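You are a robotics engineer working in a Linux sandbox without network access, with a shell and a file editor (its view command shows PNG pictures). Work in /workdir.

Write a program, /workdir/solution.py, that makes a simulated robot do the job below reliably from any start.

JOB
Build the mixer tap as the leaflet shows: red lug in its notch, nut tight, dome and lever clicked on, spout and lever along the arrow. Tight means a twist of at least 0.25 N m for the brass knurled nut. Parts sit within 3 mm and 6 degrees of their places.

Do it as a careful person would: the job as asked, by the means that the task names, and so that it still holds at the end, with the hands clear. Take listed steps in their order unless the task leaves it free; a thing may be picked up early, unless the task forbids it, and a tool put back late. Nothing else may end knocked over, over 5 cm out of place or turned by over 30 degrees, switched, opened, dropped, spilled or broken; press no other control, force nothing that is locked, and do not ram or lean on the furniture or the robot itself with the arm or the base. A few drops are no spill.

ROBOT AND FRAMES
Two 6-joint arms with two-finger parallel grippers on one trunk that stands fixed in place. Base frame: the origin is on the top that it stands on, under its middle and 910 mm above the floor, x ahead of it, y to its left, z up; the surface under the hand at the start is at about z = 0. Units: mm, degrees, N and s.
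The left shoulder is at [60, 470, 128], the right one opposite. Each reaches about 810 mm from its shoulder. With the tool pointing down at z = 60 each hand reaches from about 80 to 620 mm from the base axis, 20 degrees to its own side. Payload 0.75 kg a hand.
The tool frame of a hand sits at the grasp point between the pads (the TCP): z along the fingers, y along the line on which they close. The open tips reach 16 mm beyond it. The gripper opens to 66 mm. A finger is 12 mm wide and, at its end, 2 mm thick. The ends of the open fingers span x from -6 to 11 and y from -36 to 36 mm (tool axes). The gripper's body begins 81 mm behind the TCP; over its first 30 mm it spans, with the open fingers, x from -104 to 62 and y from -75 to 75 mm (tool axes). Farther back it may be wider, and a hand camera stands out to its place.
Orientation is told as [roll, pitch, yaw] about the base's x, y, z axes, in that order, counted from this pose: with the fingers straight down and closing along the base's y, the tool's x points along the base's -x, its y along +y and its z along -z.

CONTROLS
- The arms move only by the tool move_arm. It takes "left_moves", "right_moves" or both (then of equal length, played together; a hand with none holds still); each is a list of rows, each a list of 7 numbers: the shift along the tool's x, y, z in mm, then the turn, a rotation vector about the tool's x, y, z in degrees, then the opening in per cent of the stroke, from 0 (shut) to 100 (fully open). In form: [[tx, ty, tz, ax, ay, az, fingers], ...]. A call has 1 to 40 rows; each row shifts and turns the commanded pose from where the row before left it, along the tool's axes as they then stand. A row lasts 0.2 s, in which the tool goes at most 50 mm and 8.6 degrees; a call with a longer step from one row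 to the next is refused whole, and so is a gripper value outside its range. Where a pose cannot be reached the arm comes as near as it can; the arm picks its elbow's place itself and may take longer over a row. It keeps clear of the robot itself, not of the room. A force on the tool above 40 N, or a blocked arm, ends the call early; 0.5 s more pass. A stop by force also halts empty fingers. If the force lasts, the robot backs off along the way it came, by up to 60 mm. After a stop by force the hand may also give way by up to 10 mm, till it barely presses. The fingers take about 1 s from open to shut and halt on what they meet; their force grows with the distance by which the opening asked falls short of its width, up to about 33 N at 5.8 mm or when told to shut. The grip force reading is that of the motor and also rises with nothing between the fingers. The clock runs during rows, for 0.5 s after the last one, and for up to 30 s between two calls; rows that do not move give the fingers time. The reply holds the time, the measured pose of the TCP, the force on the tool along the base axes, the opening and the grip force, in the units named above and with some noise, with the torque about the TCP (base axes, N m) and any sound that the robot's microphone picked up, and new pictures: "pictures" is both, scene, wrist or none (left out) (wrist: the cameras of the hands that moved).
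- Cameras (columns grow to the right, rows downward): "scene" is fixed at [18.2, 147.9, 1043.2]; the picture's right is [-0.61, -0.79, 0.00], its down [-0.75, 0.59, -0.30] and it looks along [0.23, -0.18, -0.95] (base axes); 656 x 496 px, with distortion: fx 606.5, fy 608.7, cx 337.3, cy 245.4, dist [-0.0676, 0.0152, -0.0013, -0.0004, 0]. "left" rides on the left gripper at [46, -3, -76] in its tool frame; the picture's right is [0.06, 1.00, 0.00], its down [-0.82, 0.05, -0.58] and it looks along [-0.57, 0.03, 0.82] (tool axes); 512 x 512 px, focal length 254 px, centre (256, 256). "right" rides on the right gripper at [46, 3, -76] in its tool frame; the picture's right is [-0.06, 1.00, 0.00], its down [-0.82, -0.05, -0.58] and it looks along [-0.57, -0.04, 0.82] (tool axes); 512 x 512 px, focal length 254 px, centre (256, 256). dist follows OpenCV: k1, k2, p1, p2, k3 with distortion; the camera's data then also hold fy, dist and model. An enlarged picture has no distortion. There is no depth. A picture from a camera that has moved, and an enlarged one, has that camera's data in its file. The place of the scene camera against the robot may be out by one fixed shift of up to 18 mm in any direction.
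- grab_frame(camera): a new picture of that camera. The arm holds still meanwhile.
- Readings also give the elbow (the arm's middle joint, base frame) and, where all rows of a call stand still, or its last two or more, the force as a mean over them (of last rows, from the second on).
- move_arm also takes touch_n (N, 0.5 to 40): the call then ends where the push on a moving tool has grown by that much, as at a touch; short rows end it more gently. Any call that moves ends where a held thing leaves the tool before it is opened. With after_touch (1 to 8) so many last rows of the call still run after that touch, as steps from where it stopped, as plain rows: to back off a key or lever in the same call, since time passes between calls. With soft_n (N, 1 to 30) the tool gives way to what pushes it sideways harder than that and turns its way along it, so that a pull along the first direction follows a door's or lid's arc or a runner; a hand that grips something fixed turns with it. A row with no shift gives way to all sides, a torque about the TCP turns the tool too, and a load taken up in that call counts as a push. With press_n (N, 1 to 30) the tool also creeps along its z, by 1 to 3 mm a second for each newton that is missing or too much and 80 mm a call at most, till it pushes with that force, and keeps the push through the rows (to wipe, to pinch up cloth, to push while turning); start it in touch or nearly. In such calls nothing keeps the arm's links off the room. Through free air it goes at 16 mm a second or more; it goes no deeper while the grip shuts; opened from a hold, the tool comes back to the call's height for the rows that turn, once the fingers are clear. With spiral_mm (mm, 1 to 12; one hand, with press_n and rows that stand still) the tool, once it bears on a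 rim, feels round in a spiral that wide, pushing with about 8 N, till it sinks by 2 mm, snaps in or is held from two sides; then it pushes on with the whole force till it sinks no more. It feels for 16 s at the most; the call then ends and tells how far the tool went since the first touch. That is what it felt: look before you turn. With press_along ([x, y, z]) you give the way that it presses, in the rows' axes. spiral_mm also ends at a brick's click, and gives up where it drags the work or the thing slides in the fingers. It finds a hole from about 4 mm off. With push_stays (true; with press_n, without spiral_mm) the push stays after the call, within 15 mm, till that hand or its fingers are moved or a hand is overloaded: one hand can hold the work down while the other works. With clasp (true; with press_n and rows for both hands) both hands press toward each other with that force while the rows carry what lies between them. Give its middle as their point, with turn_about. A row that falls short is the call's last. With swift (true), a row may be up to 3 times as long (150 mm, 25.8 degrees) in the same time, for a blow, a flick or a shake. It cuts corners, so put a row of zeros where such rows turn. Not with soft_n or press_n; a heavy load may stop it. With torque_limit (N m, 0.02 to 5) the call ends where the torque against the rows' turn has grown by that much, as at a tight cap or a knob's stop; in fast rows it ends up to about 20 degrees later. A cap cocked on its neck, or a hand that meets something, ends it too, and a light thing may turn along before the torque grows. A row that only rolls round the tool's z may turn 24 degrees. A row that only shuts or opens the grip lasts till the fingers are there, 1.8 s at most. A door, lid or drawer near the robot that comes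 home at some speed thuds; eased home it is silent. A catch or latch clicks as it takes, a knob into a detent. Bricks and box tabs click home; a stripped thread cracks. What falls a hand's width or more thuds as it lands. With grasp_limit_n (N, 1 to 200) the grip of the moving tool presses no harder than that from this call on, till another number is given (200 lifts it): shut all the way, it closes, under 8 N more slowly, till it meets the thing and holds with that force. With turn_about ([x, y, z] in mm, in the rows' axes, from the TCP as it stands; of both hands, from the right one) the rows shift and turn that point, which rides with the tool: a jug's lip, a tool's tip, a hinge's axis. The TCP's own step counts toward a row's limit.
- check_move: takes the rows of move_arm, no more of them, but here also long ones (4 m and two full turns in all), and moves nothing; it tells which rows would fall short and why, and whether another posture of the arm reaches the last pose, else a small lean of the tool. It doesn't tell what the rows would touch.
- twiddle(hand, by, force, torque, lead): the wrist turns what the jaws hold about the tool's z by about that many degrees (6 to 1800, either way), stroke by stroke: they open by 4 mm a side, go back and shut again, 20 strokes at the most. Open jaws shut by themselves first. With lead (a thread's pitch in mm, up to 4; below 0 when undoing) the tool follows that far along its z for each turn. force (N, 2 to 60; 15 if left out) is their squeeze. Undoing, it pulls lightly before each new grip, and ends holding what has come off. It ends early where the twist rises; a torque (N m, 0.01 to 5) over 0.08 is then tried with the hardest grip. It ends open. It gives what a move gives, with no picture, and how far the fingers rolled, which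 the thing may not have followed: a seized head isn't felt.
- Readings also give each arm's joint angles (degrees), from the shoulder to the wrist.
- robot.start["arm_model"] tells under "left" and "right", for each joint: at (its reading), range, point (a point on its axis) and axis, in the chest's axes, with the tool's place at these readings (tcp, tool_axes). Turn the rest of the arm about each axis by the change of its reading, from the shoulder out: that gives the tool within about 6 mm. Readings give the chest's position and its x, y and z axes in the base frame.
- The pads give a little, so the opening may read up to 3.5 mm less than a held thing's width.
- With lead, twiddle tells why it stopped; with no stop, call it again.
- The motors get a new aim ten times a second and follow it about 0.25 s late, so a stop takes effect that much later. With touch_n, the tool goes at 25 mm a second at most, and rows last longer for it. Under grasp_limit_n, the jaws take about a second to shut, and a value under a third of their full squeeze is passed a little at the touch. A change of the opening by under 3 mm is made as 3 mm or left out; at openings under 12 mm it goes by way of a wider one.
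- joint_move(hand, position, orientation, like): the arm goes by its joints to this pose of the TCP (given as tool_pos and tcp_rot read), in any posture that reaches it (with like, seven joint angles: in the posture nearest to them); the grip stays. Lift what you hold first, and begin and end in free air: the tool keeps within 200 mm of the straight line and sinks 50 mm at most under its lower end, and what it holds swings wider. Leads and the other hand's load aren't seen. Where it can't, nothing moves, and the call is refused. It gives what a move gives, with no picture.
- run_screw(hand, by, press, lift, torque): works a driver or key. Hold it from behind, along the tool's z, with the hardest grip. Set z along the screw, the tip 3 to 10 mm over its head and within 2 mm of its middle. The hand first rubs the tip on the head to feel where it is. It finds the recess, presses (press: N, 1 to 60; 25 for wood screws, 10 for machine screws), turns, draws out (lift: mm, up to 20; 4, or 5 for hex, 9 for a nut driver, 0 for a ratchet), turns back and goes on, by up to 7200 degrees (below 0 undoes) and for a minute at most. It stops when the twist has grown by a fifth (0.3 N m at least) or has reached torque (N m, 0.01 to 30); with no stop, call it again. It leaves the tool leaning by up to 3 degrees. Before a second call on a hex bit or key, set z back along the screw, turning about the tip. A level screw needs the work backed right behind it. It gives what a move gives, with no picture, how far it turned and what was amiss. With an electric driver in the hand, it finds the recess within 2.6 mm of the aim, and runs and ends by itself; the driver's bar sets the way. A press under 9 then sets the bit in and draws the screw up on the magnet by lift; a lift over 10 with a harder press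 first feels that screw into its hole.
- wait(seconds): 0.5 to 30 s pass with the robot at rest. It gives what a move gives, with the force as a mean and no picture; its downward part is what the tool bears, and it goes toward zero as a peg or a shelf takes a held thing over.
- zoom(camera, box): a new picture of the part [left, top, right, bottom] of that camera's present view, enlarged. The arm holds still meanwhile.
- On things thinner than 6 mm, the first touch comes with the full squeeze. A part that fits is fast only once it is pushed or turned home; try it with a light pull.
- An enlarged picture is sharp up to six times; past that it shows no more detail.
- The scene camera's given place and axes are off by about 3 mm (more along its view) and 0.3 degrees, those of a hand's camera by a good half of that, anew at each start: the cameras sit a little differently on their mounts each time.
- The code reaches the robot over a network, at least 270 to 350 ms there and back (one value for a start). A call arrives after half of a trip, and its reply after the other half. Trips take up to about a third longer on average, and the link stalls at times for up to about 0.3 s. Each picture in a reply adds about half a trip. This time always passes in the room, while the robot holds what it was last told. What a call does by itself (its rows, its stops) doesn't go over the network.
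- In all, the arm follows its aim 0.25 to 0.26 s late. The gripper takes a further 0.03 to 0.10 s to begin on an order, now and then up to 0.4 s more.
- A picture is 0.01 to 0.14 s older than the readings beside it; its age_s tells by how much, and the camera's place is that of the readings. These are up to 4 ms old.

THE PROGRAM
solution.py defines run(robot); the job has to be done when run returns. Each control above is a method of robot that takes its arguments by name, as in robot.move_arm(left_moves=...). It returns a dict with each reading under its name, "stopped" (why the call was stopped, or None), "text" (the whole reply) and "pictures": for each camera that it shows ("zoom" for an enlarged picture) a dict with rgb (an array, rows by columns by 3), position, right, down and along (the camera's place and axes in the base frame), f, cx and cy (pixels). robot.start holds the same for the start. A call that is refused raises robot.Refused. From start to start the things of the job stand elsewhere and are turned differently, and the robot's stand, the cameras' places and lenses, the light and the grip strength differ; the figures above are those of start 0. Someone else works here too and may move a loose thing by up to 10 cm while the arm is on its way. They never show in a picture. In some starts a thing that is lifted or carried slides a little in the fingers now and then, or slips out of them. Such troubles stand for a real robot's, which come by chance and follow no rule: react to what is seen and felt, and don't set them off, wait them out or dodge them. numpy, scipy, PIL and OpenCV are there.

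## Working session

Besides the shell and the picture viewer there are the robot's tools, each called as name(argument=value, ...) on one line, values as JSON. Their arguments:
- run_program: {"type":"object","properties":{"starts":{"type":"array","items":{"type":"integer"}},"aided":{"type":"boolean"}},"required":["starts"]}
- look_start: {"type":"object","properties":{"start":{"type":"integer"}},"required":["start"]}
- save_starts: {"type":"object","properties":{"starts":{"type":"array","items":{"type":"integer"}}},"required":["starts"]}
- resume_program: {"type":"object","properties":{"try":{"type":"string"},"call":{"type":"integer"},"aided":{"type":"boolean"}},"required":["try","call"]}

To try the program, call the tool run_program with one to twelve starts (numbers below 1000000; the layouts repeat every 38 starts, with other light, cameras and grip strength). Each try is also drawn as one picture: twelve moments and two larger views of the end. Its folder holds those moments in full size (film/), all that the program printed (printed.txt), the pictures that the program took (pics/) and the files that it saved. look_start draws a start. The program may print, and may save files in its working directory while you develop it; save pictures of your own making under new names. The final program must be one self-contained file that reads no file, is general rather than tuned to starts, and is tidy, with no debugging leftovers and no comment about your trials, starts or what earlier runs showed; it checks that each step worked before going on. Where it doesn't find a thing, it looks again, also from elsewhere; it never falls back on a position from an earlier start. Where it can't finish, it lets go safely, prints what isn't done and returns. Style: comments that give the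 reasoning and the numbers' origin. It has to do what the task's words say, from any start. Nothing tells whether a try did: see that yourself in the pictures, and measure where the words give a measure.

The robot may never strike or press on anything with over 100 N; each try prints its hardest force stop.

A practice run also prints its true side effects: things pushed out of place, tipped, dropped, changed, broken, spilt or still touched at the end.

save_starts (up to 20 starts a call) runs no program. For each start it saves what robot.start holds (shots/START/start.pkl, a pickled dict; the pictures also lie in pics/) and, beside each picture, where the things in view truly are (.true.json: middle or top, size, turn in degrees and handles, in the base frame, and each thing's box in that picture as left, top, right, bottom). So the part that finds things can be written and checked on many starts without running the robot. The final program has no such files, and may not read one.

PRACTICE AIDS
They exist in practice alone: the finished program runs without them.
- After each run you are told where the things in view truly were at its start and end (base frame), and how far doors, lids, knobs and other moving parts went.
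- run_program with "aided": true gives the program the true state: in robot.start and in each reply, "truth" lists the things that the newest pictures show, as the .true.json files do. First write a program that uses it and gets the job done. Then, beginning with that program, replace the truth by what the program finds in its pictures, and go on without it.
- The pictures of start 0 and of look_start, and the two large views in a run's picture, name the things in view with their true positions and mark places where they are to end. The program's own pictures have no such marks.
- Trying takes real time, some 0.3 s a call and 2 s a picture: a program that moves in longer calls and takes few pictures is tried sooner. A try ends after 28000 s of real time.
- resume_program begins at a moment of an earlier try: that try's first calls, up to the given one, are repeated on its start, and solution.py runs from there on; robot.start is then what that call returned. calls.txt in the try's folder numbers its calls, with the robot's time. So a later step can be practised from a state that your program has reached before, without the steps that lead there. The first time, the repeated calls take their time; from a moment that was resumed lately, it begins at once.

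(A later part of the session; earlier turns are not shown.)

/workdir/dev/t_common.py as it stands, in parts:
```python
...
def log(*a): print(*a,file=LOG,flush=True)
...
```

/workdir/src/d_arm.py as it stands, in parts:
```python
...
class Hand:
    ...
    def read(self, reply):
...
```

```bash
cd /workdir; python3 - <<'E'
import re,glob,numpy as np
from collections import defaultdict
D=defaultdict(list);F=[];T=[]
for d in sorted(glob.glob('runs/02[6-9]_*')+glob.glob('runs/03[0-57]_*')):
    try: L=open(d+'/log.txt').read()
    except: continue
    parts=re.split(r'^===== (\w+).*$',L,flags=re.M)
    for n,txt in zip(parts[1::2],parts[2::2]):
        c=[np.array(m.split(),float) for m in re.findall(r'^check '+n+r' .*\] \[(.*)\]$',txt,flags=re.M)]
        if c: D[n].append((round(c[-1][2],1),d[5:]))
        if n=='nut':
            F+= [(round(x[2],1),round(np.hypot(*x[3:5]),1)) for x in c[:-1]]
            s=re.findall(r'^ stroke (-?\d+) (\d+)',txt,flags=re.M)
            if s: T.append(int(s[-1][1]))
for n,v in D.items():
    v.sort();print(n,len(v),v[:2],np.median([a for a,b in v]),v[-4:])
print(sorted(F));print(sorted(T))
E
```

```text
spout 66 [(np.float64(7.1), '030_start64'), (np.float64(7.9), '026_start51')] 8.8 [(np.float64(10.0), '035_start96'), (np.float64(10.1), '031_start70'), (np.float64(10.6), '034_start88'), (np.float64(104.0), '027_start52')]
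cartridge 58 [(np.float64(61.9), '026_start52'), (np.float64(63.1), '035_start97')] 64.4 [(np.float64(65.5), '034_start88'), (np.float64(65.6), '031_start75'), (np.float64(66.2), '037_start101'), (np.float64(66.4), '028_start58')]
nut 57 [(np.float64(78.7), '030_start64'), (np.float64(79.3), '035_start97')] 80.4 [(np.float64(81.8), '027_start56'), (np.float64(82.1), '030_start65'), (np.float64(82.5), '037_start101'), (np.float64(85.8), '026_start52')]
dome 56 [(np.float64(44.2), '027_start57'), (np.float64(61.7), '032_start78')] 63.3 [(np.float64(64.3), '034_start88'), (np.float64(64.5), '033_start82'), (np.float64(64.7), '028_start60'), (np.float64(65.0), '034_start91')]
lever 54 [(np.float64(117.3), '030_start66'), (np.float64(117.3), '030_start69')] 118.4 [(np.float64(119.4), '035_start98'), (np.float64(119.5), '033_start82'), (np.float64(119.7), '037_start101'), (np.float64(119.8), '031_start72')]
[(np.float64(78.8), np.float64(3.9)), (np.float64(79.2), np.float64(3.2)), (np.float64(80.4), np.float64(0.2)), (np.float64(82.0), np.float64(2.3)), (np.float64(82.2), np.float64(0.8)), (np.float64(82.3), np.float64(0.4)), (np.float64(82.6), np.float64(3.1)), (np.float64(83.9), np.float64(0.3)), (np.float64(83.9), np.float64(0.6)), (np.float64(84.2), np.float64(0.8)), (np.float64(84.4), np.float64(0.3)), (np.float64(84.4), np.float64(0.4)), (np.float64(84.4), np.float64(0.7)), (np.float64(84.4), np.float64(0.8)), (np.float64(84.5), np.float64(0.2)), (np.float64(84.5), np.float64(0.3)), (np.float64(84.5), np.float64(0.5)), (np.float64(84.6), np.float64(0.1)), (np.float64(84.6), np.float64(0.1)), (np.float64(84.6), np.float64(0.2)), (np.float64(84.6), np.float64(0.3)), (np.float64(84.6), np.float64(0.6)), (np.float64(84.6), np.float64(0.7)), (np.float64(84.7), np.float64(0.2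)), (np.float64(84.7), np.float64(0.2)), (np.float64(84.7), np.float64(0.5)), (np.float64(84.8), np.float64(0.2)), (np.float64(84.8), np.float64(0.2)), (np.float64(84.8), np.float64(0.3)), (np.float64(84.8), np.float64(0.3)), (np.float64(84.8), np.float64(0.6)), (np.float64(84.9), np.float64(0.2)), (np.float64(84.9), np.float64(0.3)), (np.float64(84.9), np.float64(0.3)), (np.float64(84.9), np.float64(0.3)), (np.float64(84.9), np.float64(0.6)), (np.float64(85.0), np.float64(0.1)), (np.float64(85.0), np.float64(0.2)), (np.float64(85.0), np.float64(0.3)), (np.float64(85.0), np.float64(0.4)), (np.float64(85.0), np.float64(0.6)), (np.float64(85.0), np.float64(0.9)), (np.float64(85.0), np.float64(1.1)), (np.float64(85.1), np.float64(0.1)), (np.float64(85.2), np.float64(0.2)), (np.float64(85.2), np.float64(0.5)), (np.float64(85.2), np.float64(1.8)), (np.float64(85.3), np.float64(2.1)), (np.float64(85.4), np.float64(0.5)), (np.float64(85.4), np.float64(1.2)), (np.float64(85.5), np.float64(0.2)), (np.float64(85.5), np.float64(0.4)), (np.float64(85.5), np.float64(9.3)), (np.float64(85.5), np.float64(9.4)), (np.float64(85.6), np.float64(0.2)), (np.float64(85.6), np.float64(0.2)), (np.float64(85.6), np.float64(0.3)), (np.float64(85.7), np.float64(0.2)), (np.float64(85.8), np.float64(0.6)), (np.float64(86.0), np.float64(0.2)), (np.float64(86.1), np.float64(1.2)), (np.float64(86.1), np.float64(8.2)), (np.float64(86.4), np.float64(5.6)), (np.float64(86.4), np.float64(6.0)), (np.float64(86.5), np.float64(6.9)), (np.float64(86.5), np.float64(6.9)), (np.float64(86.6), np.float64(1.0)), (np.float64(86.6), np.float64(8.1)), (np.float64(86.6), np.float64(8.8)), (np.float64(86.8), np.float64(8.3)), (np.float64(86.8), np.float64(8.4)), (np.float64(86.8), np.float64(9.3)), (np.float64(86.9), np.float64(7.2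)), (np.float64(86.9), np.float64(8.4)), (np.float64(87.0), np.float64(9.0)), (np.float64(87.1), np.float64(5.8)), (np.float64(87.2), np.float64(5.5)), (np.float64(87.2), np.float64(6.0)), (np.float64(87.2), np.float64(8.5)), (np.float64(87.2), np.float64(8.6)), (np.float64(87.4), np.float64(7.2)), (np.float64(87.4), np.float64(9.0)), (np.float64(87.6), np.float64(10.2)), (np.float64(87.7), np.float64(9.9)), (np.float64(87.8), np.float64(10.3)), (np.float64(87.9), np.float64(12.2)), (np.float64(88.0), np.float64(6.8))]
[122, 498, 1065, 1068, 1074, 1074, 1078, 1079, 1079, 1081, 1081, 1081, 1081, 1082, 1082, 1082, 1083, 1084, 1085, 1085, 1086, 1086, 1086, 1087, 1088, 1089, 1090, 1090, 1092, 1092, 1093, 1094, 1095, 1096, 1097, 1097, 1101, 1136, 1162, 1162, 1227, 1254, 1263, 1275, 1280, 1294, 1300, 1302, 1305, 1307, 1308, 1313, 1315, 1316, 1319, 1602]
```

```bash
cd /workdir; cat src/a_geo.py src/b_shape.py; sed -n 1,76p src/d_arm.py
```

```text
import copy
import itertools
import re
from collections import namedtuple

import cv2
import numpy as np
from scipy.optimize import least_squares
from scipy.spatial.distance import cdist
from scipy.spatial.transform import Rotation

# ---------------------------------------------------------------------------------------------
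# Poses: 4 x 4 matrices, millimetres and degrees
# ---------------------------------------------------------------------------------------------
X, Y, Z = np.eye(3)


def unit(v):
    v = np.asarray(v, float)
    return v / np.maximum(np.linalg.norm(v, axis=-1, keepdims=True), 1e-12)


def frame(origin=(0, 0, 0), axes=None):
    pose = np.eye(4)
    pose[:3, 3] = origin
    if axes is not None:
        pose[:3, :3] = axes
    return pose


def shift(x=0.0, y=0.0, z=0.0):
    return frame((x, y, z))


def turn(axis, degrees=1.0):
    """Turn about an axis through the origin; the axis's length scales the angle."""
    return frame(axes=Rotation.from_rotvec(np.multiply(axis, degrees), degrees=True).as_matrix())


def inv(pose):
    return frame(-pose[:3, :3].T @ pose[:3, 3], pose[:3, :3].T)


def carry(pose, points):
    return np.asarray(points, float) @ pose[:3, :3].T + pose[:3, 3]


def rotvec(pose):
    return Rotation.from_matrix(pose[:3, :3]).as_rotvec(degrees=True)


def twist(six):
    """Pose of a shift (first three numbers) and a rotation vector (last three)."""
    return frame(six[:3]) @ turn(six[3:])


def untwist(pose):
    return np.r_[pose[:3, 3], rotvec(pose)]


def wrap(degrees):
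    return (degrees + 180.0) % 360.0 - 180.0


def bearing(v):
    return np.degrees(np.arctan2(v[1], v[0]))


def heading(degrees):
    return np.array([np.cos(np.radians(degrees)), np.sin(np.radians(degrees)), 0.0])


def angle_between(a, b):
    return np.degrees(np.arccos(np.clip(unit(a) @ unit(b), -1, 1)))


def frame_zx(origin, z, x):
    """Frame with this z axis whose x axis comes as near to the given one as it can."""
    z = unit(z)
    y = unit(np.cross(z, x))
    return frame(origin, np.column_stack([np.cross(y, z), y, z]))


def tilt(pose):
    return angle_between(pose[:3, 2], Z)


def yaw(pose):
    return bearing(pose[:3, 0])


# ---------------------------------------------------------------------------------------------
# Shapes: they tell which edges a camera sees, and which lines of sight they block
# ---------------------------------------------------------------------------------------------
SKIN = 0.3  # solids are thinned by this much, so that they do not hide their own edges


def _span(start, along, low, high):
    """Stretch of t in which start + t * along lies between low and high."""
    along = np.where(np.abs(along) < 1e-9, 1e-9, along)
    a, b = (low - start) / along, (high - start) / along
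    return np.minimum(a, b), np.maximum(a, b)


def _span_round(start, along, radius):
    """Stretch of t in which the line lies within the radius of the z axis."""
    a = np.maximum((along[:, :2] ** 2).sum(1), 1e-12)
    b = (start[:, :2] * along[:, :2]).sum(1)
    disc = b * b - a * ((start[:, :2] ** 2).sum(1) - radius ** 2)
    root = np.sqrt(np.maximum(disc, 0))
    return np.where(disc > 0, (-b - root) / a, 9.0), np.where(disc > 0, (-b + root) / a, -9.0)


def _outside(excess):
    """Signed distance to a solid, from how far a point lies beyond each pair of its faces."""
    return np.linalg.norm(np.maximum(excess, 0), axis=-1) + np.minimum(excess.max(-1), 0)


def _line(a, b, step):
    n = max(1, int(round(np.linalg.norm(b - a) / step)))
    return a + np.outer((np.arange(n) + 0.5) / n, b - a), np.tile(unit(b - a), (n, 1))


class Lathe:
    """Body of revolution about z. The outer and inner walls are rows of (radius, z, weight)
    from the foot up; the weight tells how surely the crease at that place shows in a picture."""

    def __init__(self, outer, inner=(), at=None, outline=1.0):
        self.at = np.eye(4) if at is None else at
        self.outline = outline
        outer, inner = np.array(outer, float), np.array(inner, float).reshape(-1, 3)
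        if not len(inner):
            inner = np.array([(0, outer[0, 1], 0), (0, outer[-1, 1], 0)])
        self.walls = len(outer) - 1
        self.loop = np.vstack([outer, inner[::-1]])
        run = np.roll(self.loop[:, :2], -1, 0) - self.loop[:, :2]
        self.normals = unit(np.column_stack([run[:, 1], -run[:, 0]]))
        levels = np.unique(self.loop[:, 1])
        self.rings = []
        for low, high in zip(levels, levels[1:]):
            ends = [low + 1e-3, high - 1e-3]
            self.rings.append((low + SKIN, high - SKIN,
                               np.interp(ends, inner[:, 1], inner[:, 0], 0, 0).max(),
                               np.interp(ends, outer[:, 1], outer[:, 0]).min()))

    def edges(self, eye, step):
        for i, (r, z, weight) in enumerate(self.loop):
            if r == 0:
                continue
            n = max(12, int(2 * np.pi * r / step))
            phi = (np.arange(n) + 0.5) * 2 * np.pi / n
            out = np.column_stack([np.cos(phi), np.sin(phi), np.zeros(n)])
            points = r * out + z * Z
            before, after = (((nr * out + nz * Z) * (eye - points)).sum(1) > 0
                             for nr, nz in self.normals[[i - 1, i]])
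            weights = np.where(before & after, weight,
                               np.where(before | after, max(weight, self.outline / 2), 0))
            yield points, np.cross(Z, out), weights
            nr, nz = self.normals[i]
            if i < self.walls and nr > 0.1:
                graze = (nr * r + nz * (z - eye[2])) / (nr * max(np.hypot(*eye[:2]), 1e-6))
                r2, z2 = self.loop[i + 1, :2]
                if abs(graze) < 1 and abs(z2 - z) > step / 2:
                    for sign in (1, -1):
                        side = heading(bearing(eye) + sign * np.degrees(np.arccos(graze)))
                        points, tangents = _line(r * side + z * Z, r2 * side + z2 * Z, step)
                        yield points, tangents, np.full(len(points), self.outline)

    def hides(self, points, eye):
        along = eye - points
        hidden = np.zeros(len(points), bool)
        for low, high, bore, radius in self.rings:
            if high > low:
                a, b = _span(points[:, 2], along[:, 2], low, high)
                c, d = _span_round(points, along, radius - SKIN)
                a, b = np.maximum(np.maximum(a, c), 0), np.minimum(np.minimum(b, d), 1)
                c, d = _span_round(points, along, bore + SKIN if bore else 0)
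                hidden |= (a < b) & ((a < c) | (b > d))
        return hidden

    def distance(self, points):
        low, high = self.loop[:, 1].min(), self.loop[:, 1].max()
        return _outside(np.stack([np.hypot(points[..., 0], points[..., 1]) - self.loop[:, 0].max(),
                                  np.abs(points[..., 2] - (low + high) / 2) - (high - low) / 2], -1))

    def skin(self):
        radii, levels = self.loop[:self.walls + 1, :2].T
        return [np.interp(z, levels, radii) * heading(a) + z * Z for a in range(0, 360, 45)
                for z in np.linspace(levels[0], levels[-1], 2 + int(np.ptp(levels) / 35))]


class Box:
    """Box between two corners."""

    def __init__(self, low, high, weight=1.0, at=None):
        self.at = np.eye(4) if at is None else at
        self.corners, self.weight = np.array([low, high], float), weight

    def edges(self, eye, step):
        facing = np.array([eye < self.corners[0], eye > self.corners[1]])
        for k in range(3):
            i, j = (k + 1) % 3, (k + 2) % 3
            for si, sj in ((0, 0), (0, 1), (1, 0), (1, 1)):
                if facing[si, i] or facing[sj, j]:
                    ends = self.corners.copy()
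                    ends[:, i], ends[:, j] = self.corners[si, i], self.corners[sj, j]
                    points, tangents = _line(*ends, step)
                    crease = facing[si, i] and facing[sj, j]
                    yield points, tangents, np.full(len(points), self.weight * (1 - 0.3 * crease))

    def hides(self, points, eye):
        a, b = _span(points, eye - points, self.corners[0] + SKIN, self.corners[1] - SKIN)
        return np.maximum(a.max(1), 0) < np.minimum(b.min(1), 1)

    def distance(self, points):
        return _outside(np.abs(points - self.corners.mean(0)) - np.ptp(self.corners, axis=0) / 2)

    def skin(self):
        return list(itertools.product(*self.corners.T))


class Wire:
    """A chain of edges that hides nothing. With a face, it is a mark seen from that side only."""

    def __init__(self, corners, weight=1.0, face=None):
        self.at = np.eye(4)
        self.corners, self.weight, self.face = np.array(corners, float), weight, face

    def edges(self, eye, step):
        if self.face is None or (eye - self.corners[0]) @ self.face > 0:
            for a, b in zip(self.corners, self.corners[1:]):
                points, tangents = _line(a, b, step)
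                yield points, tangents, np.full(len(points), self.weight)

    def hides(self, points, eye):
        return np.zeros(len(points), bool)

    def distance(self, points):
        return np.full(points.shape[:-1], np.inf)

    def skin(self):
        return list(self.corners[:1])


def placed(shapes, pose):
    """The same shapes, set at this pose."""
    shapes = [copy.copy(shape) for shape in shapes]
    for shape in shapes:
        shape.at = pose @ shape.at
    return shapes


def skin_of(shapes):
    """Some points all over the surface."""
    return np.vstack([carry(shape.at, shape.skin()) for shape in shapes])


def clear_of(shapes, points):
    """Each point's distance from the nearest of the shapes; below 0 inside."""
    return np.min([shape.distance(carry(inv(shape.at), points)) for shape in shapes], 0)


def hidden_by(shapes, points, eye):
    hidden = np.zeros(len(points), bool)
    for shape in shapes:
        back = inv(shape.at)
        hidden |= shape.hides(carry(back, points), carry(back, eye))
    return hidden


def seen_edges(shapes, eye, step):
    """Points on the edges that are seen from the eye, with their tangents, their weights and the
    numbers of their shapes."""
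    found = [(carry(shape.at, p), t @ shape.at[:3, :3].T, w, np.full(len(w), k))
             for k, shape in enumerate(shapes) for p, t, w in shape.edges(carry(inv(shape.at), eye), step)]
    points, tangents, weights, owners = (np.concatenate(part) for part in zip(*found))
    keep = weights > 0
    keep[keep] = ~hidden_by(shapes, points[keep], eye)
    return points[keep], tangents[keep], weights[keep], owners[keep]


# ---------------------------------------------------------------------------------------------
# The arms
# ---------------------------------------------------------------------------------------------
DOWN = frame(axes=np.diag([-1.0, 1.0, -1.0]))  # the tool's axes at roll = pitch = yaw = 0
STROKE = 66.0
WRIST_TO_TOOL = np.array([[0.0, 0, 1], [0, 1, 0], [-1, 0, 0]])


def _about(k, degrees):
    c, s = np.cos(np.radians(degrees)), np.sin(np.radians(degrees))
    i, j = (k + 1) % 3, (k + 2) % 3
    axes = np.eye(3)
    axes[i, i], axes[i, j], axes[j, i], axes[j, j] = c, -s, s, c
    return axes


class Linkage:
    """Kinematics of one arm, from the robot's arm model: waist, shoulder, elbow and a wrist
    whose three axes meet. The left arm's waist and rolls count the other way round."""

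    MOVING = [0, 1, 3, 4, 5, 6]  # the model's third joint is fixed

    def __init__(self, model, chest):
        points = np.array(model["point"], float) + chest
        self.shoulder, elbow, wrist = points[1], points[3], points[5]
        self.upper = np.linalg.norm(elbow - self.shoulder)
        self.fore = np.linalg.norm(wrist - elbow)
        self.hand = np.linalg.norm(np.add(model["tcp"], chest) - wrist)
        self.crank = angle_between(elbow - self.shoulder, Z) * np.sign(
            np.cross(Z, elbow - self.shoulder) @ model["axis"][1]) - model["at"][1]
        self.sense = np.sign(model["axis"][0][2])
        self.limits = np.array(model["range"], float)[self.MOVING].T

    def joints(self, q):
        """Elbow, wrist and the tool's pose."""
        plane = _about(2, self.sense * q[0])
        elbow = self.shoulder + self.upper * (plane @ _about(1, q[1] + self.crank))[:, 2]
        fore = plane @ _about(1, q[1] + q[2] - 90)
        wrist = elbow + self.fore * fore[:, 0]
        axes = fore @ _about(0, self.sense * q[3]) @ _about(1, q[4]) @ _about(0, self.sense * q[5])
        return elbow, wrist, frame(wrist + self.hand * axes[:, 0], axes @ WRIST_TO_TOOL)

    def tool(self, q):
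        return self.joints(q)[2]

    def solve(self, pose, near=None):
        """Joint angles for a pose, limits aside, or None beyond reach. The wrist bends downward,
        unless angles are given to stay near to."""
        out = pose[:3, 3] - self.hand * pose[:3, 2] - self.shoulder
        span = np.linalg.norm(out)
        if not abs(self.upper - self.fore) + 1 < span < self.upper + self.fore - 1:
            return None
        lift = np.arccos((span ** 2 + self.upper ** 2 - self.fore ** 2) / (2 * span * self.upper))
        bend = np.arccos((span ** 2 - self.upper ** 2 - self.fore ** 2) / (2 * self.fore * self.upper))
        lean = angle_between(out, Z) - np.degrees(lift)
        q = np.array([self.sense * bearing(out), lean - self.crank, np.degrees(bend) + self.crank])
        rest = (_about(2, bearing(out)) @ _about(1, q[1] + q[2] - 90)).T @ pose[:3, :3] @ WRIST_TO_TOOL.T
        ways = [np.r_[q, self.sense * bearing((-s * rest[2, 0], s * rest[1, 0])),
                      s * angle_between(rest[:, 0], X),
                      self.sense * bearing((s * rest[0, 2], s * rest[0, 1]))] for s in (1, -1)]
        if near is None:
            return ways[0]
        return min((near + wrap(way - near) for way in ways), key=lambda way: np.abs(way - near).sum())

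    def margin(self, q):
        """Degrees to the nearest joint limit."""
        return -1.0 if q is None else min((q - self.limits[0]).min(), (self.limits[1] - q).min())


def steps_along(poses, speed, spin):
    """Shifts and turns, as move_arm takes them, that lead through the poses in straight lines."""
    steps = []
    for a, b in zip(poses, poses[1:]):
        way = untwist(inv(a) @ b)
        n = int(max(np.linalg.norm(way[:3]) / speed, np.linalg.norm(way[3:]) / spin)) + 1
        steps += [np.r_[carry(turn(way[3:], -k / n), way[:3]), way[3:]] / n for k in range(n)]
```

```bash
cd /workdir; cat src/f_calib.py src/g_room.py src/i_search.py
```

```text
# ---------------------------------------------------------------------------------------------
# Calibration
# ---------------------------------------------------------------------------------------------
def doubt(mm, degrees, about=np.eye(4)):
    """Covariance of a shape's shift and turn, from deviations in and about the axes of a frame
    that is given in the shape's own."""
    both = np.zeros((6, 6))
    both[:3, :3] = both[3:, 3:] = about[:3, :3]
    both[:3, 3:] = np.radians(np.cross(about[:3, 3], about[:3, :3].T).T)
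    return both @ np.diag(np.r_[np.ones(3) * mm, np.ones(3) * degrees] ** 2) @ both.T


def seat_camera(hand, views):
    """The camera sits some millimetres off its nominal place; the open fingers tell where. Their
    edges show against some backgrounds only, so it takes many pictures."""
    bare = [copy.copy(view) for view in views]
    for view in bare:
        view.pose, view.free = hand.nominal, np.ones_like(view.free)
    fit = fit_shape(finger_edges(STROKE), bare, np.eye(4), doubt((2.5, 1.8, 2.5), 0.12), reach=8, guesses=300)
    log(hand.name, 'seat', untwist(fit.pose), round(fit.score, 2))  #DBG
    hand.mount = inv(fit.pose) @ hand.nominal


def zero_joints(hands, sightings, block):
    """Find the joints' zero errors and the block's pose from sightings: pairs of a view and the
    block's fit in it. Gives that pose and each sighting's miss, in standard deviations."""
    # The errors are large at the wrist only; the block may tip by 3 degrees over the board's edge.
    spread = np.r_[[50, 50, 4, 2.5, 2.5, 20], np.tile([0.7, 0.5, 0.5, 3, 3, 3], 2)]
    seen = [(view, inv(view.pose) @ fit.pose,
             np.linalg.inv(np.linalg.cholesky(fit.cov + doubt((0.4, 0.4, 0.5), (0.25, 0.25, 0.15)))))
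            for view, fit in sightings]

    def misses(p):
        back, zeros = inv(block @ twist(p[:6])), dict(zip(hands, p[6:].reshape(2, 6)))
        return np.concatenate([p / spread] + [
            whiten @ untwist(back @ view.hand.links.tool(view.q + zeros[view.hand]) @ view.hand.mount @ pose)
            for view, pose, whiten in seen])

    p = least_squares(misses, np.zeros(len(spread)), loss="soft_l1", f_scale=2.0).x
    for hand, zero in zip(hands, p[6:].reshape(2, 6)):
        hand.zero = zero
    return block @ twist(p[:6]), np.sqrt((misses(p)[len(p):].reshape(-1, 6) ** 2).mean(1))


def aimed(hand, target, distance, azimuth, slant, row=120):
    """Tool pose from which the camera sees the target in this row of its picture. The line of
    sight is slant degrees off straight down; the fingers lie toward the azimuth."""
    sight = turn(Z, azimuth) @ turn(Y, -slant)
    camera = sight @ turn(Y, -np.degrees(np.arctan((256 - row) / 254))) @ frame_zx((0, 0, 0), -Z, Y)
    camera[:3, 3] = target + distance * sight[:3, 2]
    return camera @ inv(hand.mount)


# ---------------------------------------------------------------------------------------------
# Keeping clear: the hand and arm as balls, the room as solids
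# ---------------------------------------------------------------------------------------------
# Rows of x, y, z, radius in the tool's axes; a finger's y counts from its pad.
FINGER = np.array([(x, y, z, r) for xs, y, z, r in (
    ((-1, 4, 8), 1.5, 14.5, 1.5), ((-3, 3, 8), 3, 7, 3), ((-3, 7), 5, -3, 5), ((-6, 7), 8, -16, 8),
    ((-10, 7), 14, -33, 12), ((-14, 6), 20, -55, 16)) for x in xs])
GRIPPER = np.array([(x, y, -99, 20) for x in (-25, 8, 42) for y in (-57, -20, 20, 57)]
                   + [(46, 0, -80, 16), (-55, 0, -103, 22), (-84, 0, -105, 26), (-90, 0, -130, 26)]
                   + [(0, 0, z, 45) for z in (-135, -170, -200)])
# The trunk with its foot, and the arms' bases, as wide as the robot itself keeps its arms off them.
FIXTURES = [Lathe([(54, 0, 0), (54, 55, 0)]), Lathe([(25, 0, 0), (25, 900, 0)])] + [
    Lathe([(radius, 0, 0), (radius, top, 0)], at=shift(60, y))
    for y in (470, -470) for radius, top in ((110, 70), (75, 170))]
BOARD_TOP = 9.0


def hand_balls(tool, gap):
    finger = FINGER + [0, gap / 2, 0, 0]
    balls = np.vstack([finger, finger * [1, -1, 1, 1], GRIPPER])
    balls[:, :3] = carry(tool, balls[:, :3])
    return balls


def arm_balls(hand, q, gap):
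    elbow, wrist, tool = hand.links.joints(q)
    return np.vstack([hand_balls(tool, gap), np.column_stack([np.linspace(elbow, wrist, 6), np.full(6, 42)])])


def load_balls(name, pose):
    return np.column_stack([carry(pose, SKINS[name]), np.zeros(len(SKINS[name]))])


class Room:
    """Where things are, as far as is known, and how freely an arm moves among them."""

    def __init__(self, hands):
        self.hands = hands
        self.poses = {}

    def solids(self, but=()):
        return FIXTURES + [shape for name, pose in self.poses.items() if name not in but
                           for shape in placed(SHAPES[name], pose) if not isinstance(shape, Wire)]

    def gauge(self, hand, skip=(), floor=BOARD_TOP, at_tap=False):
        """A function that gives the clearance of each ball from all but the skipped things, and
        with at_tap, but for what stands on the tap's axis. Only one arm works at a time; the other
        one is parked."""
        other = self.hands[hand is self.hands[0]]
        beside = arm_balls(other, other.park, STROKE)[2 * len(FINGER) - 2:]
        shapes = self.solids([*skip, hand.load])
        if at_tap:
            shapes = [shape for shape in shapes if np.linalg.norm(
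                carry(inv(self.poses["block"]), skin_of([shape]))[:, :2], axis=1).max() > 40]
        solids = [(shape, inv(shape.at)) for shape in shapes]

        def clearance(balls):
            points = balls[..., :3]
            apart = (cdist(points.reshape(-1, 3), beside[:, :3]) - beside[:, 3]).min(1) - 15
            return np.min([points[..., 2] - floor, apart.reshape(points.shape[:-1])] + [
                shape.distance(carry(back, points)) for shape, back in solids], 0) - balls[..., 3]

        return clearance

    def route(self, hand, goal):
        """Joint angles of a way to the posture. Where the even swing is not clear by 25 mm (less
        near its ends, if they are tighter), it leads over postures with the arm raised."""
        clearance = self.gauge(hand)

        def free(path):
            balls = [arm_balls(hand, q, max(hand.gap, hand.opening)) for q in path]
            if hand.load:
                balls = [np.vstack([own, load_balls(hand.load, hand.links.tool(q) @ hand.hold)])
                         for own, q in zip(balls, path)]
            room = clearance(np.array(balls))
            return (room - np.minimum(np.minimum(room[0], room[-1]) - 2, 25)).min()

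        def raised(q, by):
            return np.clip(q + [0, -by, 0, 0, by * np.cos(np.radians(q[3])) / 2, 0],
                           hand.links.limits[0] + 5, hand.links.limits[1] - 5)

        best = -np.inf, None
        for first, last in sorted(itertools.product((0, 6, 14, 25, 40), repeat=2), key=sum):
            stops = [hand.joints, raised(hand.joints, first), raised(goal, last), goal]
            path = stops[:1]
            for stop in stops[1:]:
                if np.abs(stop - path[-1]).max() > 0.01:
                    path += swing(hand.links, path[-1], stop)
            best = max(best, (free(path), path[1:]), key=lambda found: found[0])
            if best[0] >= 0:
                break
        return best[1] if best[0] > -14 else None


def strain(links, q):
    """Cost of a posture: endless near a joint's limit, near full stretch, or with the wrist so
    straight that its two rolls line up."""
    if q is None:
        return np.inf
    spare = np.array([links.margin(q) - 3, q[2] - links.crank - 14, q[4] - 18])
    if spare.min() < 0:
        return np.inf
    return np.maximum(1 - spare / [15, 22, 20], 0) ** 2 @ [2, 4, 2] + (q[3] / 90) ** 2 + (q[5] / 200) ** 2


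# ---------------------------------------------------------------------------------------------
# Searching the top: all pictures are laid onto level planes, where a thing's edges coincide
# at their true height while shadows and things at other heights blur
# ---------------------------------------------------------------------------------------------
CELL, LEVEL = 2.5, 6.0
UPRIGHT, OVER, SIDE, FLANK = np.eye(4), turn(X, 180), turn(X, 90), turn(X, -90)
# How each thing may lie, and the steps in which its heading is tried (some 4 mm at its far end).
STANCES = {
    "block": [(UPRIGHT, 3)], "leaflet": [(UPRIGHT, 2)], "post": [(UPRIGHT, 10)],
    "spout": [(UPRIGHT, 4), (SIDE @ turn(Z, -4), 4), (FLANK @ turn(Z, 4), 4)],
    "cartridge": [(UPRIGHT, 360), (SIDE, 12)],
    "nut": [(UPRIGHT, 360), (OVER, 360), (SIDE, 15)],
    "dome": [(UPRIGHT, 360), (OVER, 360), (SIDE, 12)],
    "lever": [(UPRIGHT, 8), (OVER @ turn(Y, 7), 8), (SIDE @ turn(Z, -8), 8), (FLANK @ turn(Z, 8), 8)],
}


def middle_of(name, pose):
    return carry(pose, (SKINS[name].min(0) + SKINS[name].max(0)) / 2)


def resting(name, stance, floor):
    """The thing in this stance on a level floor, its middle over the origin."""
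    x, y, _ = middle_of(name, stance)
    return shift(-x, -y, floor - carry(stance, SKINS[name])[:, 2].min()) @ stance


class Ground:
    """The edges of many views over a patch of the top, between two corners."""

    def __init__(self, views, low, high):
        self.views, self.low = views, np.array(low, float)
        axes = [np.arange(a, b, CELL) for a, b in zip(low, high)]
        self.cells = np.stack(np.meshgrid(*axes, [0.0], indexing="ij"), -1)[:, :, 0]
        self.logs = [cv2.GaussianBlur(np.log(view.rgb.astype(np.float32) + 25), (0, 0), 0.7)
                     for view in views]
        self.levels = {}

    def level(self, k):
        """Evidence of an edge (per cent) in each of 8 directions, at the k-th height. Directions are
        averaged as doubled angles, in which those that disagree cancel. Steep views count most."""
        if k not in self.levels:
            points = self.cells + k * LEVEL * Z
            total, cover = 0, 0.3
            for view, image in zip(self.views, self.logs):
                pixels = view.project(points)
                weight = cv2.erode(view.shows(pixels).astype(np.uint8), np.ones((5, 5))) * np.maximum(
                    unit(view.pose[:3, 3] - points)[..., 2], 0).astype(np.float32) ** 4
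                flat = sample(image, pixels)
                gx, gy = (cv2.Sobel(flat, -1, j, 1 - j, scale=0.25) for j in (0, 1))
                xx, yy, xy = (cv2.transform(g, np.full((1, 3), 1 / 3)) for g in (gx * gx, gy * gy, gx * gy))
                total = total + weight * (xx - yy + 2j * xy) / (xx + yy + 0.12 ** 2)
                cover = cover + weight
            self.levels[k] = [np.pad(np.round(100 * np.real(total / cover * np.exp(-1j * np.pi * d / 4))), 110)
                              .astype(np.int8) for d in range(8)]
        return self.levels[k]

    def match(self, name, pose, headings):
        """For each cell the best score of the thing's edges, as seen from above, and its heading.
        The edges are grouped by direction and by end, and the groups' roots are averaged: one
        strong line is then worth little unless the rest shows as well."""
        points, tangents, weights, _ = seen_edges(placed(SHAPES[name], pose), 2000 * Z, 3.0)
        normals = bearing(tangents.T) + 90
        kinds = np.round(normals / 45) % 4 + 4 * (points[:, np.ptp(points[:, :2], axis=0).argmax()] > 0)
        groups = [np.cumsum(weights * (kinds == kind) * (np.abs(tangents[:, 2]) < 0.7)) for kind in range(8)]
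        groups = [np.searchsorted(sums, (np.arange(12) + 0.5) * sums[-1] / 12) for sums in groups if sums[-1] > 3]
        rows, columns = self.cells.shape[:2]
        best, best_heading = np.full((2, rows, columns), -1, np.float32)
        for angle in headings:
            spots = np.round(carry(turn(Z, angle), points) / [CELL, CELL, LEVEL]).astype(int) + [110, 110, 0]
            directions = np.round((normals + angle) / 22.5).astype(int) % 8
            score = 0
            for group in groups:
                part = np.zeros((rows, columns), np.int16)
                for (i, j, k), d in zip(spots[group], directions[group]):
                    part += self.level(k)[d][i:i + rows, j:j + columns]
                score = score + np.sqrt(np.clip(part / np.float32(1200), 0, 0.5))
            best_heading[score > best] = angle
            best = np.maximum(best, score)
        return (best / len(groups)) ** 2, best_heading

    def peaks(self, name, floors, solids, count):
        """Likely poses: the best few of each stance, floor and half turn that are clear of the
        solids. The half turns are kept apart because a long thing looks much alike either way."""
        for (stance, step), floor in itertools.product(STANCES[name], floors):
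            pose = resting(name, stance, floor)
            clear = clear_of(solids, self.cells + middle_of(name, pose)) > 8
            for first in range(-90, 270, max(step, 180)):
                score, angles = self.match(name, pose, range(first, first + 180, step))
                score *= clear & (score >= cv2.dilate(score, np.ones((13, 13))))
                for at in zip(*np.unravel_index(np.argsort(-score, None)[:count], score.shape)):
                    if score[at] > 0.05:
                        yield frame(self.cells[at]) @ turn(Z, angles[at]) @ pose

    def candidates(self, name, floors, solids, count=3):
        """The likely poses, each fitted to the seven pictures that show it best; best fit first."""
        fits = []
        for pose in self.peaks(name, floors, solids, count):
            middle = middle_of(name, pose)
            views = best_views(self.views, middle, 7)
            fit = fit_shape(SHAPES[name], views, pose, doubt(5, (12, 12, 8), inv(pose) @ frame(middle)),
                            reach=9, step=3, others=solids, slack=1.1)
            if clear_of(solids, carry(fit.pose, SKINS[name])).min() > -9:
                fits.append(fit)
        return sorted(fits, key=lambda fit: -fit.merit)


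def best_views(views, point, count):
    """Those that show the point from nearest and steepest."""
    views = [view for view in views if view.shows(view.project(point))]
    return sorted(views, key=lambda view: ((view.pose[:3, 3] - point) ** 2).sum()
                  / max(view.pose[2, 3] - point[2], 1))[:count]


def tint(views, points, solids, channel):
    """For each row of points, how strongly red (channel 0) or blue (2) the visible ones look."""
    total, count = 0, 1.0
    for view in views:
        pixels = view.project(points)
        shown = view.shows(pixels) & ~hidden_by(solids, points.reshape(-1, 3), view.pose[:3, 3]).reshape(
            points.shape[:-1])
        colour = np.log(sample(view.rgb, pixels) + 25.0)
        # Red over green, or blue over green, in the logarithm: wood has 0.2 and -0.3.
        total = total + (shown * np.clip((colour[..., channel] - colour[..., 1] - 0.3 + 0.1 * channel) / 0.3, 0, 1)).sum(-1)
        count = count + shown.sum(-1)
    return total / count


def lug_turned(views, pose, solids):
    """The cartridge's pose turned about its axis to where its lug and stripe look reddest, and
    how red that is."""
    marks = [(0, -21.2, 24.5), (0, -19.5, 28), (0, -18.2, 31), (0, -18.2, 36), (0, -16, 40.6), (0, -14, 40.6)]
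    turns = [pose @ turn(Z, a) for a in range(0, 360, 3)]
    solids = solids + placed(SHAPES["cartridge"][:3], pose)
    red = tint(views, np.array([carry(turned, marks) for turned in turns]), solids, 0)
    red = sum(np.roll(red, k) for k in range(-2, 3)) / 5
    return turns[np.argmax(red)], red.max()


def recognise(name, views, poses, solids):
    """The best fit in close views, from these poses. Each is also tried overturned, tipped
    as over the board's edge, and toppled. The cartridge is first fitted by its round portions alone."""
    shapes = SHAPES[name][:2] if name == "cartridge" else SHAPES[name]
    own = frame(middle_of(name, np.eye(4)))
    tips = [np.eye(4)] + [turn(heading(a), 22) for a in range(0, 360, 60) if name != "spout"]
    fits = []
    topples = [(poses[0], turn(heading(a), 90)) for a in range(0, 180, 30) if name not in ("spout", "lever")]
    for (pose, tip), flip in itertools.product([*itertools.product(poses, tips), *topples], (UPRIGHT, OVER)):
        middle = frame(middle_of(name, pose))
        start = middle @ tip @ inv(middle) @ pose @ own @ flip @ inv(own)
        fits.append(fit_shape(shapes, views, start, doubt(6, 9, own), reach=11, step=3,
                              others=solids, guesses=40, slack=0.4))
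    # A survey may have a long part some way along its own tube or blade.
    for pose, along in itertools.product(poses, (-20, 0, 20) if name in ("spout", "lever") else ()):
        fits.append(fit_shape(shapes, views, pose @ shift(along), doubt(14, 9, own), reach=28, step=3,
                              others=solids, guesses=200, slack=0.4))
    # The cartridge's barrel fits either way up, but it cannot stand on its stem.
    best = max(fits, key=lambda fit: fit.merit * (name != "cartridge" or tilt(fit.pose) < 135))
    log('  recognise', name, [(round(float(f.score), 2), int(tilt(f.pose))) for f in sorted(fits, key=lambda f: -f.score)[:9]])  #DBG
    pose = best.pose
    if name == "cartridge":
        pose, red = lug_turned(views, pose, solids)
        log('  red', red)  #DBG
        if red < 0.15:  # the lug lies underneath
            best.pose = pose @ turn(Z, bearing(-pose[2, :2]) + 90)
            return best
    fit = fit_shape(SHAPES[name], views, pose, doubt(2, 4, own), reach=3, others=solids, slack=0.4)
    fit.merit = max(fit.merit, best.merit)
    return fit
```

```bash
cd /workdir; cat > src/a_doc.py <<'E'
"""Builds the mixer tap: spout, cartridge, nut, dome and lever, in the leaflet's order.

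Everything is found with the hand cameras, by fitting the edges of measured shapes to pictures.
The block, seen from several sides, first tells each arm's errors. Each part is then seen again in
the fingers and over the tap, lowered with a light push, and made fast: pushed until it clicks, or
turned until the twist is there. A look after every step decides on the next one.
"""
E
cat > dev/final.py <<'E'
import glob,re,ast,sys,collections
text=''
for f in sorted(glob.glob('/workdir/src/[a-y]_*.py')):
    t=''.join(l for l in open(f) if not l.rstrip().endswith('#DBG')).strip('\n')+'\n'
    text+=t+('' if f.endswith('a_doc.py') else '\n\n')
text=text.rstrip('\n')+'\n'
out=sys.argv[1] if len(sys.argv)>1 else '/tmp/final.py'
open(out,'w').write(text)
tree=ast.parse(text)
L=text.split('\n')
print(len(L),'lines; long:',[(i+1,len(l)) for i,l in enumerate(L) if len(l)>120])
uses=collections.Counter([n.id for n in ast.walk(tree) if isinstance(n,ast.Name) and isinstance(n.ctx,ast.Load)]+[n.attr for n in ast.walk(tree) if isinstance(n,ast.Attribute) and isinstance(n.ctx,ast.Load)])
defs={n.name for n in ast.walk(tree) if isinstance(n,(ast.FunctionDef,ast.ClassDef))}|{n.id for n in ast.walk(tree) if isinstance(n,ast.Name) and isinstance(n.ctx,ast.Store)}|{n.attr for n in ast.walk(tree) if isinstance(n,ast.Attribute) and isinstance(n.ctx,ast.Store)}
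print('unused:',sorted(d for d in defs if not uses[d] and not d.startswith('__')))
for fn in ast.walk(tree):
    if isinstance(fn,ast.FunctionDef):
        loads={n.id for n in ast.walk(fn) if isinstance(n,ast.Name) and isinstance(n.ctx,ast.Load)}
        st={n.id for n in ast.walk(fn) if isinstance(n,ast.Name) and isinstance(n.ctx,ast.Store)}|{a.arg for a in fn.args.args}
        u=st-loads-{'_','self'}
        if u: print('  local unused in',fn.name,u)
import builtins
names={n.id for n in ast.walk(tree) if isinstance(n,ast.Name) and isinstance(n.ctx,ast.Load)}
known=defs|set(dir(builtins))|{a.arg for n in ast.walk(tree) if isinstance(n,ast.arguments) for a in n.args+n.kwonlyargs+[x for x in (n.vararg,n.kwarg) if x]}|{(a.asname or a.name) for n in ast.walk(tree) if isinstance(n,(ast.Import,ast.ImportFrom)) for a in n.names}|{n.name for n in ast.walk(tree) if isinstance(n,ast.ExceptHandler)}
print('undefined:',names-known)
E
python3 dev/final.py; python3 -m pyflakes /tmp/final.py 2>&1 | head -3; awk 'length>120{print FILENAME":"FNR": "$0}' /tmp/final.py
```

```text
2213 lines; long: [(1102, 125), (1270, 124), (1543, 121), (1565, 124), (1609, 125), (1652, 121), (1821, 122)]
unused: ['_', 'on_level']
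  local unused in hides {'eye'}
undefined: set()
python3.13: No module named pyflakes
/tmp/final.py:1102:             taking = min(reach.cost([frame(way) @ pose @ grasp.tool], grasp.opening) for reach in reaches for grasp in steep)
/tmp/final.py:1270:         total = total + (shown * np.clip((colour[..., channel] - colour[..., 1] - 0.3 + 0.1 * channel) / 0.3, 0, 1)).sum(-1)
/tmp/final.py:1543:         return points[:, 2].min() > -12 and (points[:, 2].min() < BOARD_TOP + 14 or clear_of(bearers, points).min() < 12)
/tmp/final.py:1565: # that is on the tap (the arm sags by 7 mm under the spout), meeting the rim that it has to pass, resting loosely, and home.
/tmp/final.py:1609:         fits = [fit_shape(SHAPES[name], [view], pose @ turn(Z, angle), doubt(mm * k, degrees * k, frame(GRIPS[name][1] * Z)),
/tmp/final.py:1652:         heights = np.arange(SEATS[name].home, max(believed[2, 3], SEATS[name].home) + (45 if name == "spout" else 12), 8)
/tmp/final.py:1821:         places += [(0, block @ shift(x, y)) for x in (75, 135) for y in (54, -54) if name in ("cartridge", "nut", "dome")]
```

```bash
cd /workdir; ls; ls src dev; python3 dev/final.py; wc -l /tmp/final.py
```

```text
__pycache__
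dev
pics
runs
shots
solution.py
src
start0
v
dev:
absent.py
absent2.py
base.py
blockfits.pkl
brief.sh
build.sh
chaos.py
clicks.py
close1.py
close2.py
close3.py
close4.py
closeposes.pkl
det0.py
det1.py
det2.py
det3.py
det4.py
det5.py
det6.py
det7.py
det8.py
det9.py
dv.py
ed.py
err2.py
errmodel.py
ev1.py
final.py
final1.py
geom.py
hooks.py
insp1.py
lay.py
leaf.py
leaf2.py
lg.sh
mem.py
mont.py
nudge.py
ortho.py
par.sh
peek.py
plan.py
plan2.py
plan3.py
plan4.py
post1.py
probe2.py
probe3.py
rim.py
rim2.py
seat.py
seat2.py
showp.py
spoutonly.py
sum.sh
sv.py
swivel.py
t_close.py
t_common.py
t_fric.py
t_probe.py
t_settle.py
t_survey.py
t_x1.py
tab.py
tips.py
yaws.sh

src:
a_doc.py
a_geo.py
b_shape.py
c_fit.py
d_arm.py
e_parts.py
f_calib.py
g_room.py
h_grasp.py
i_search.py
j_bench.py
k_job.py
2213 lines; long: [(1102, 125), (1270, 124), (1543, 121), (1565, 124), (1609, 125), (1652, 121), (1821, 122)]
unused: ['_', 'on_level']
  local unused in hides {'eye'}
undefined: set()
2212 /tmp/final.py
```

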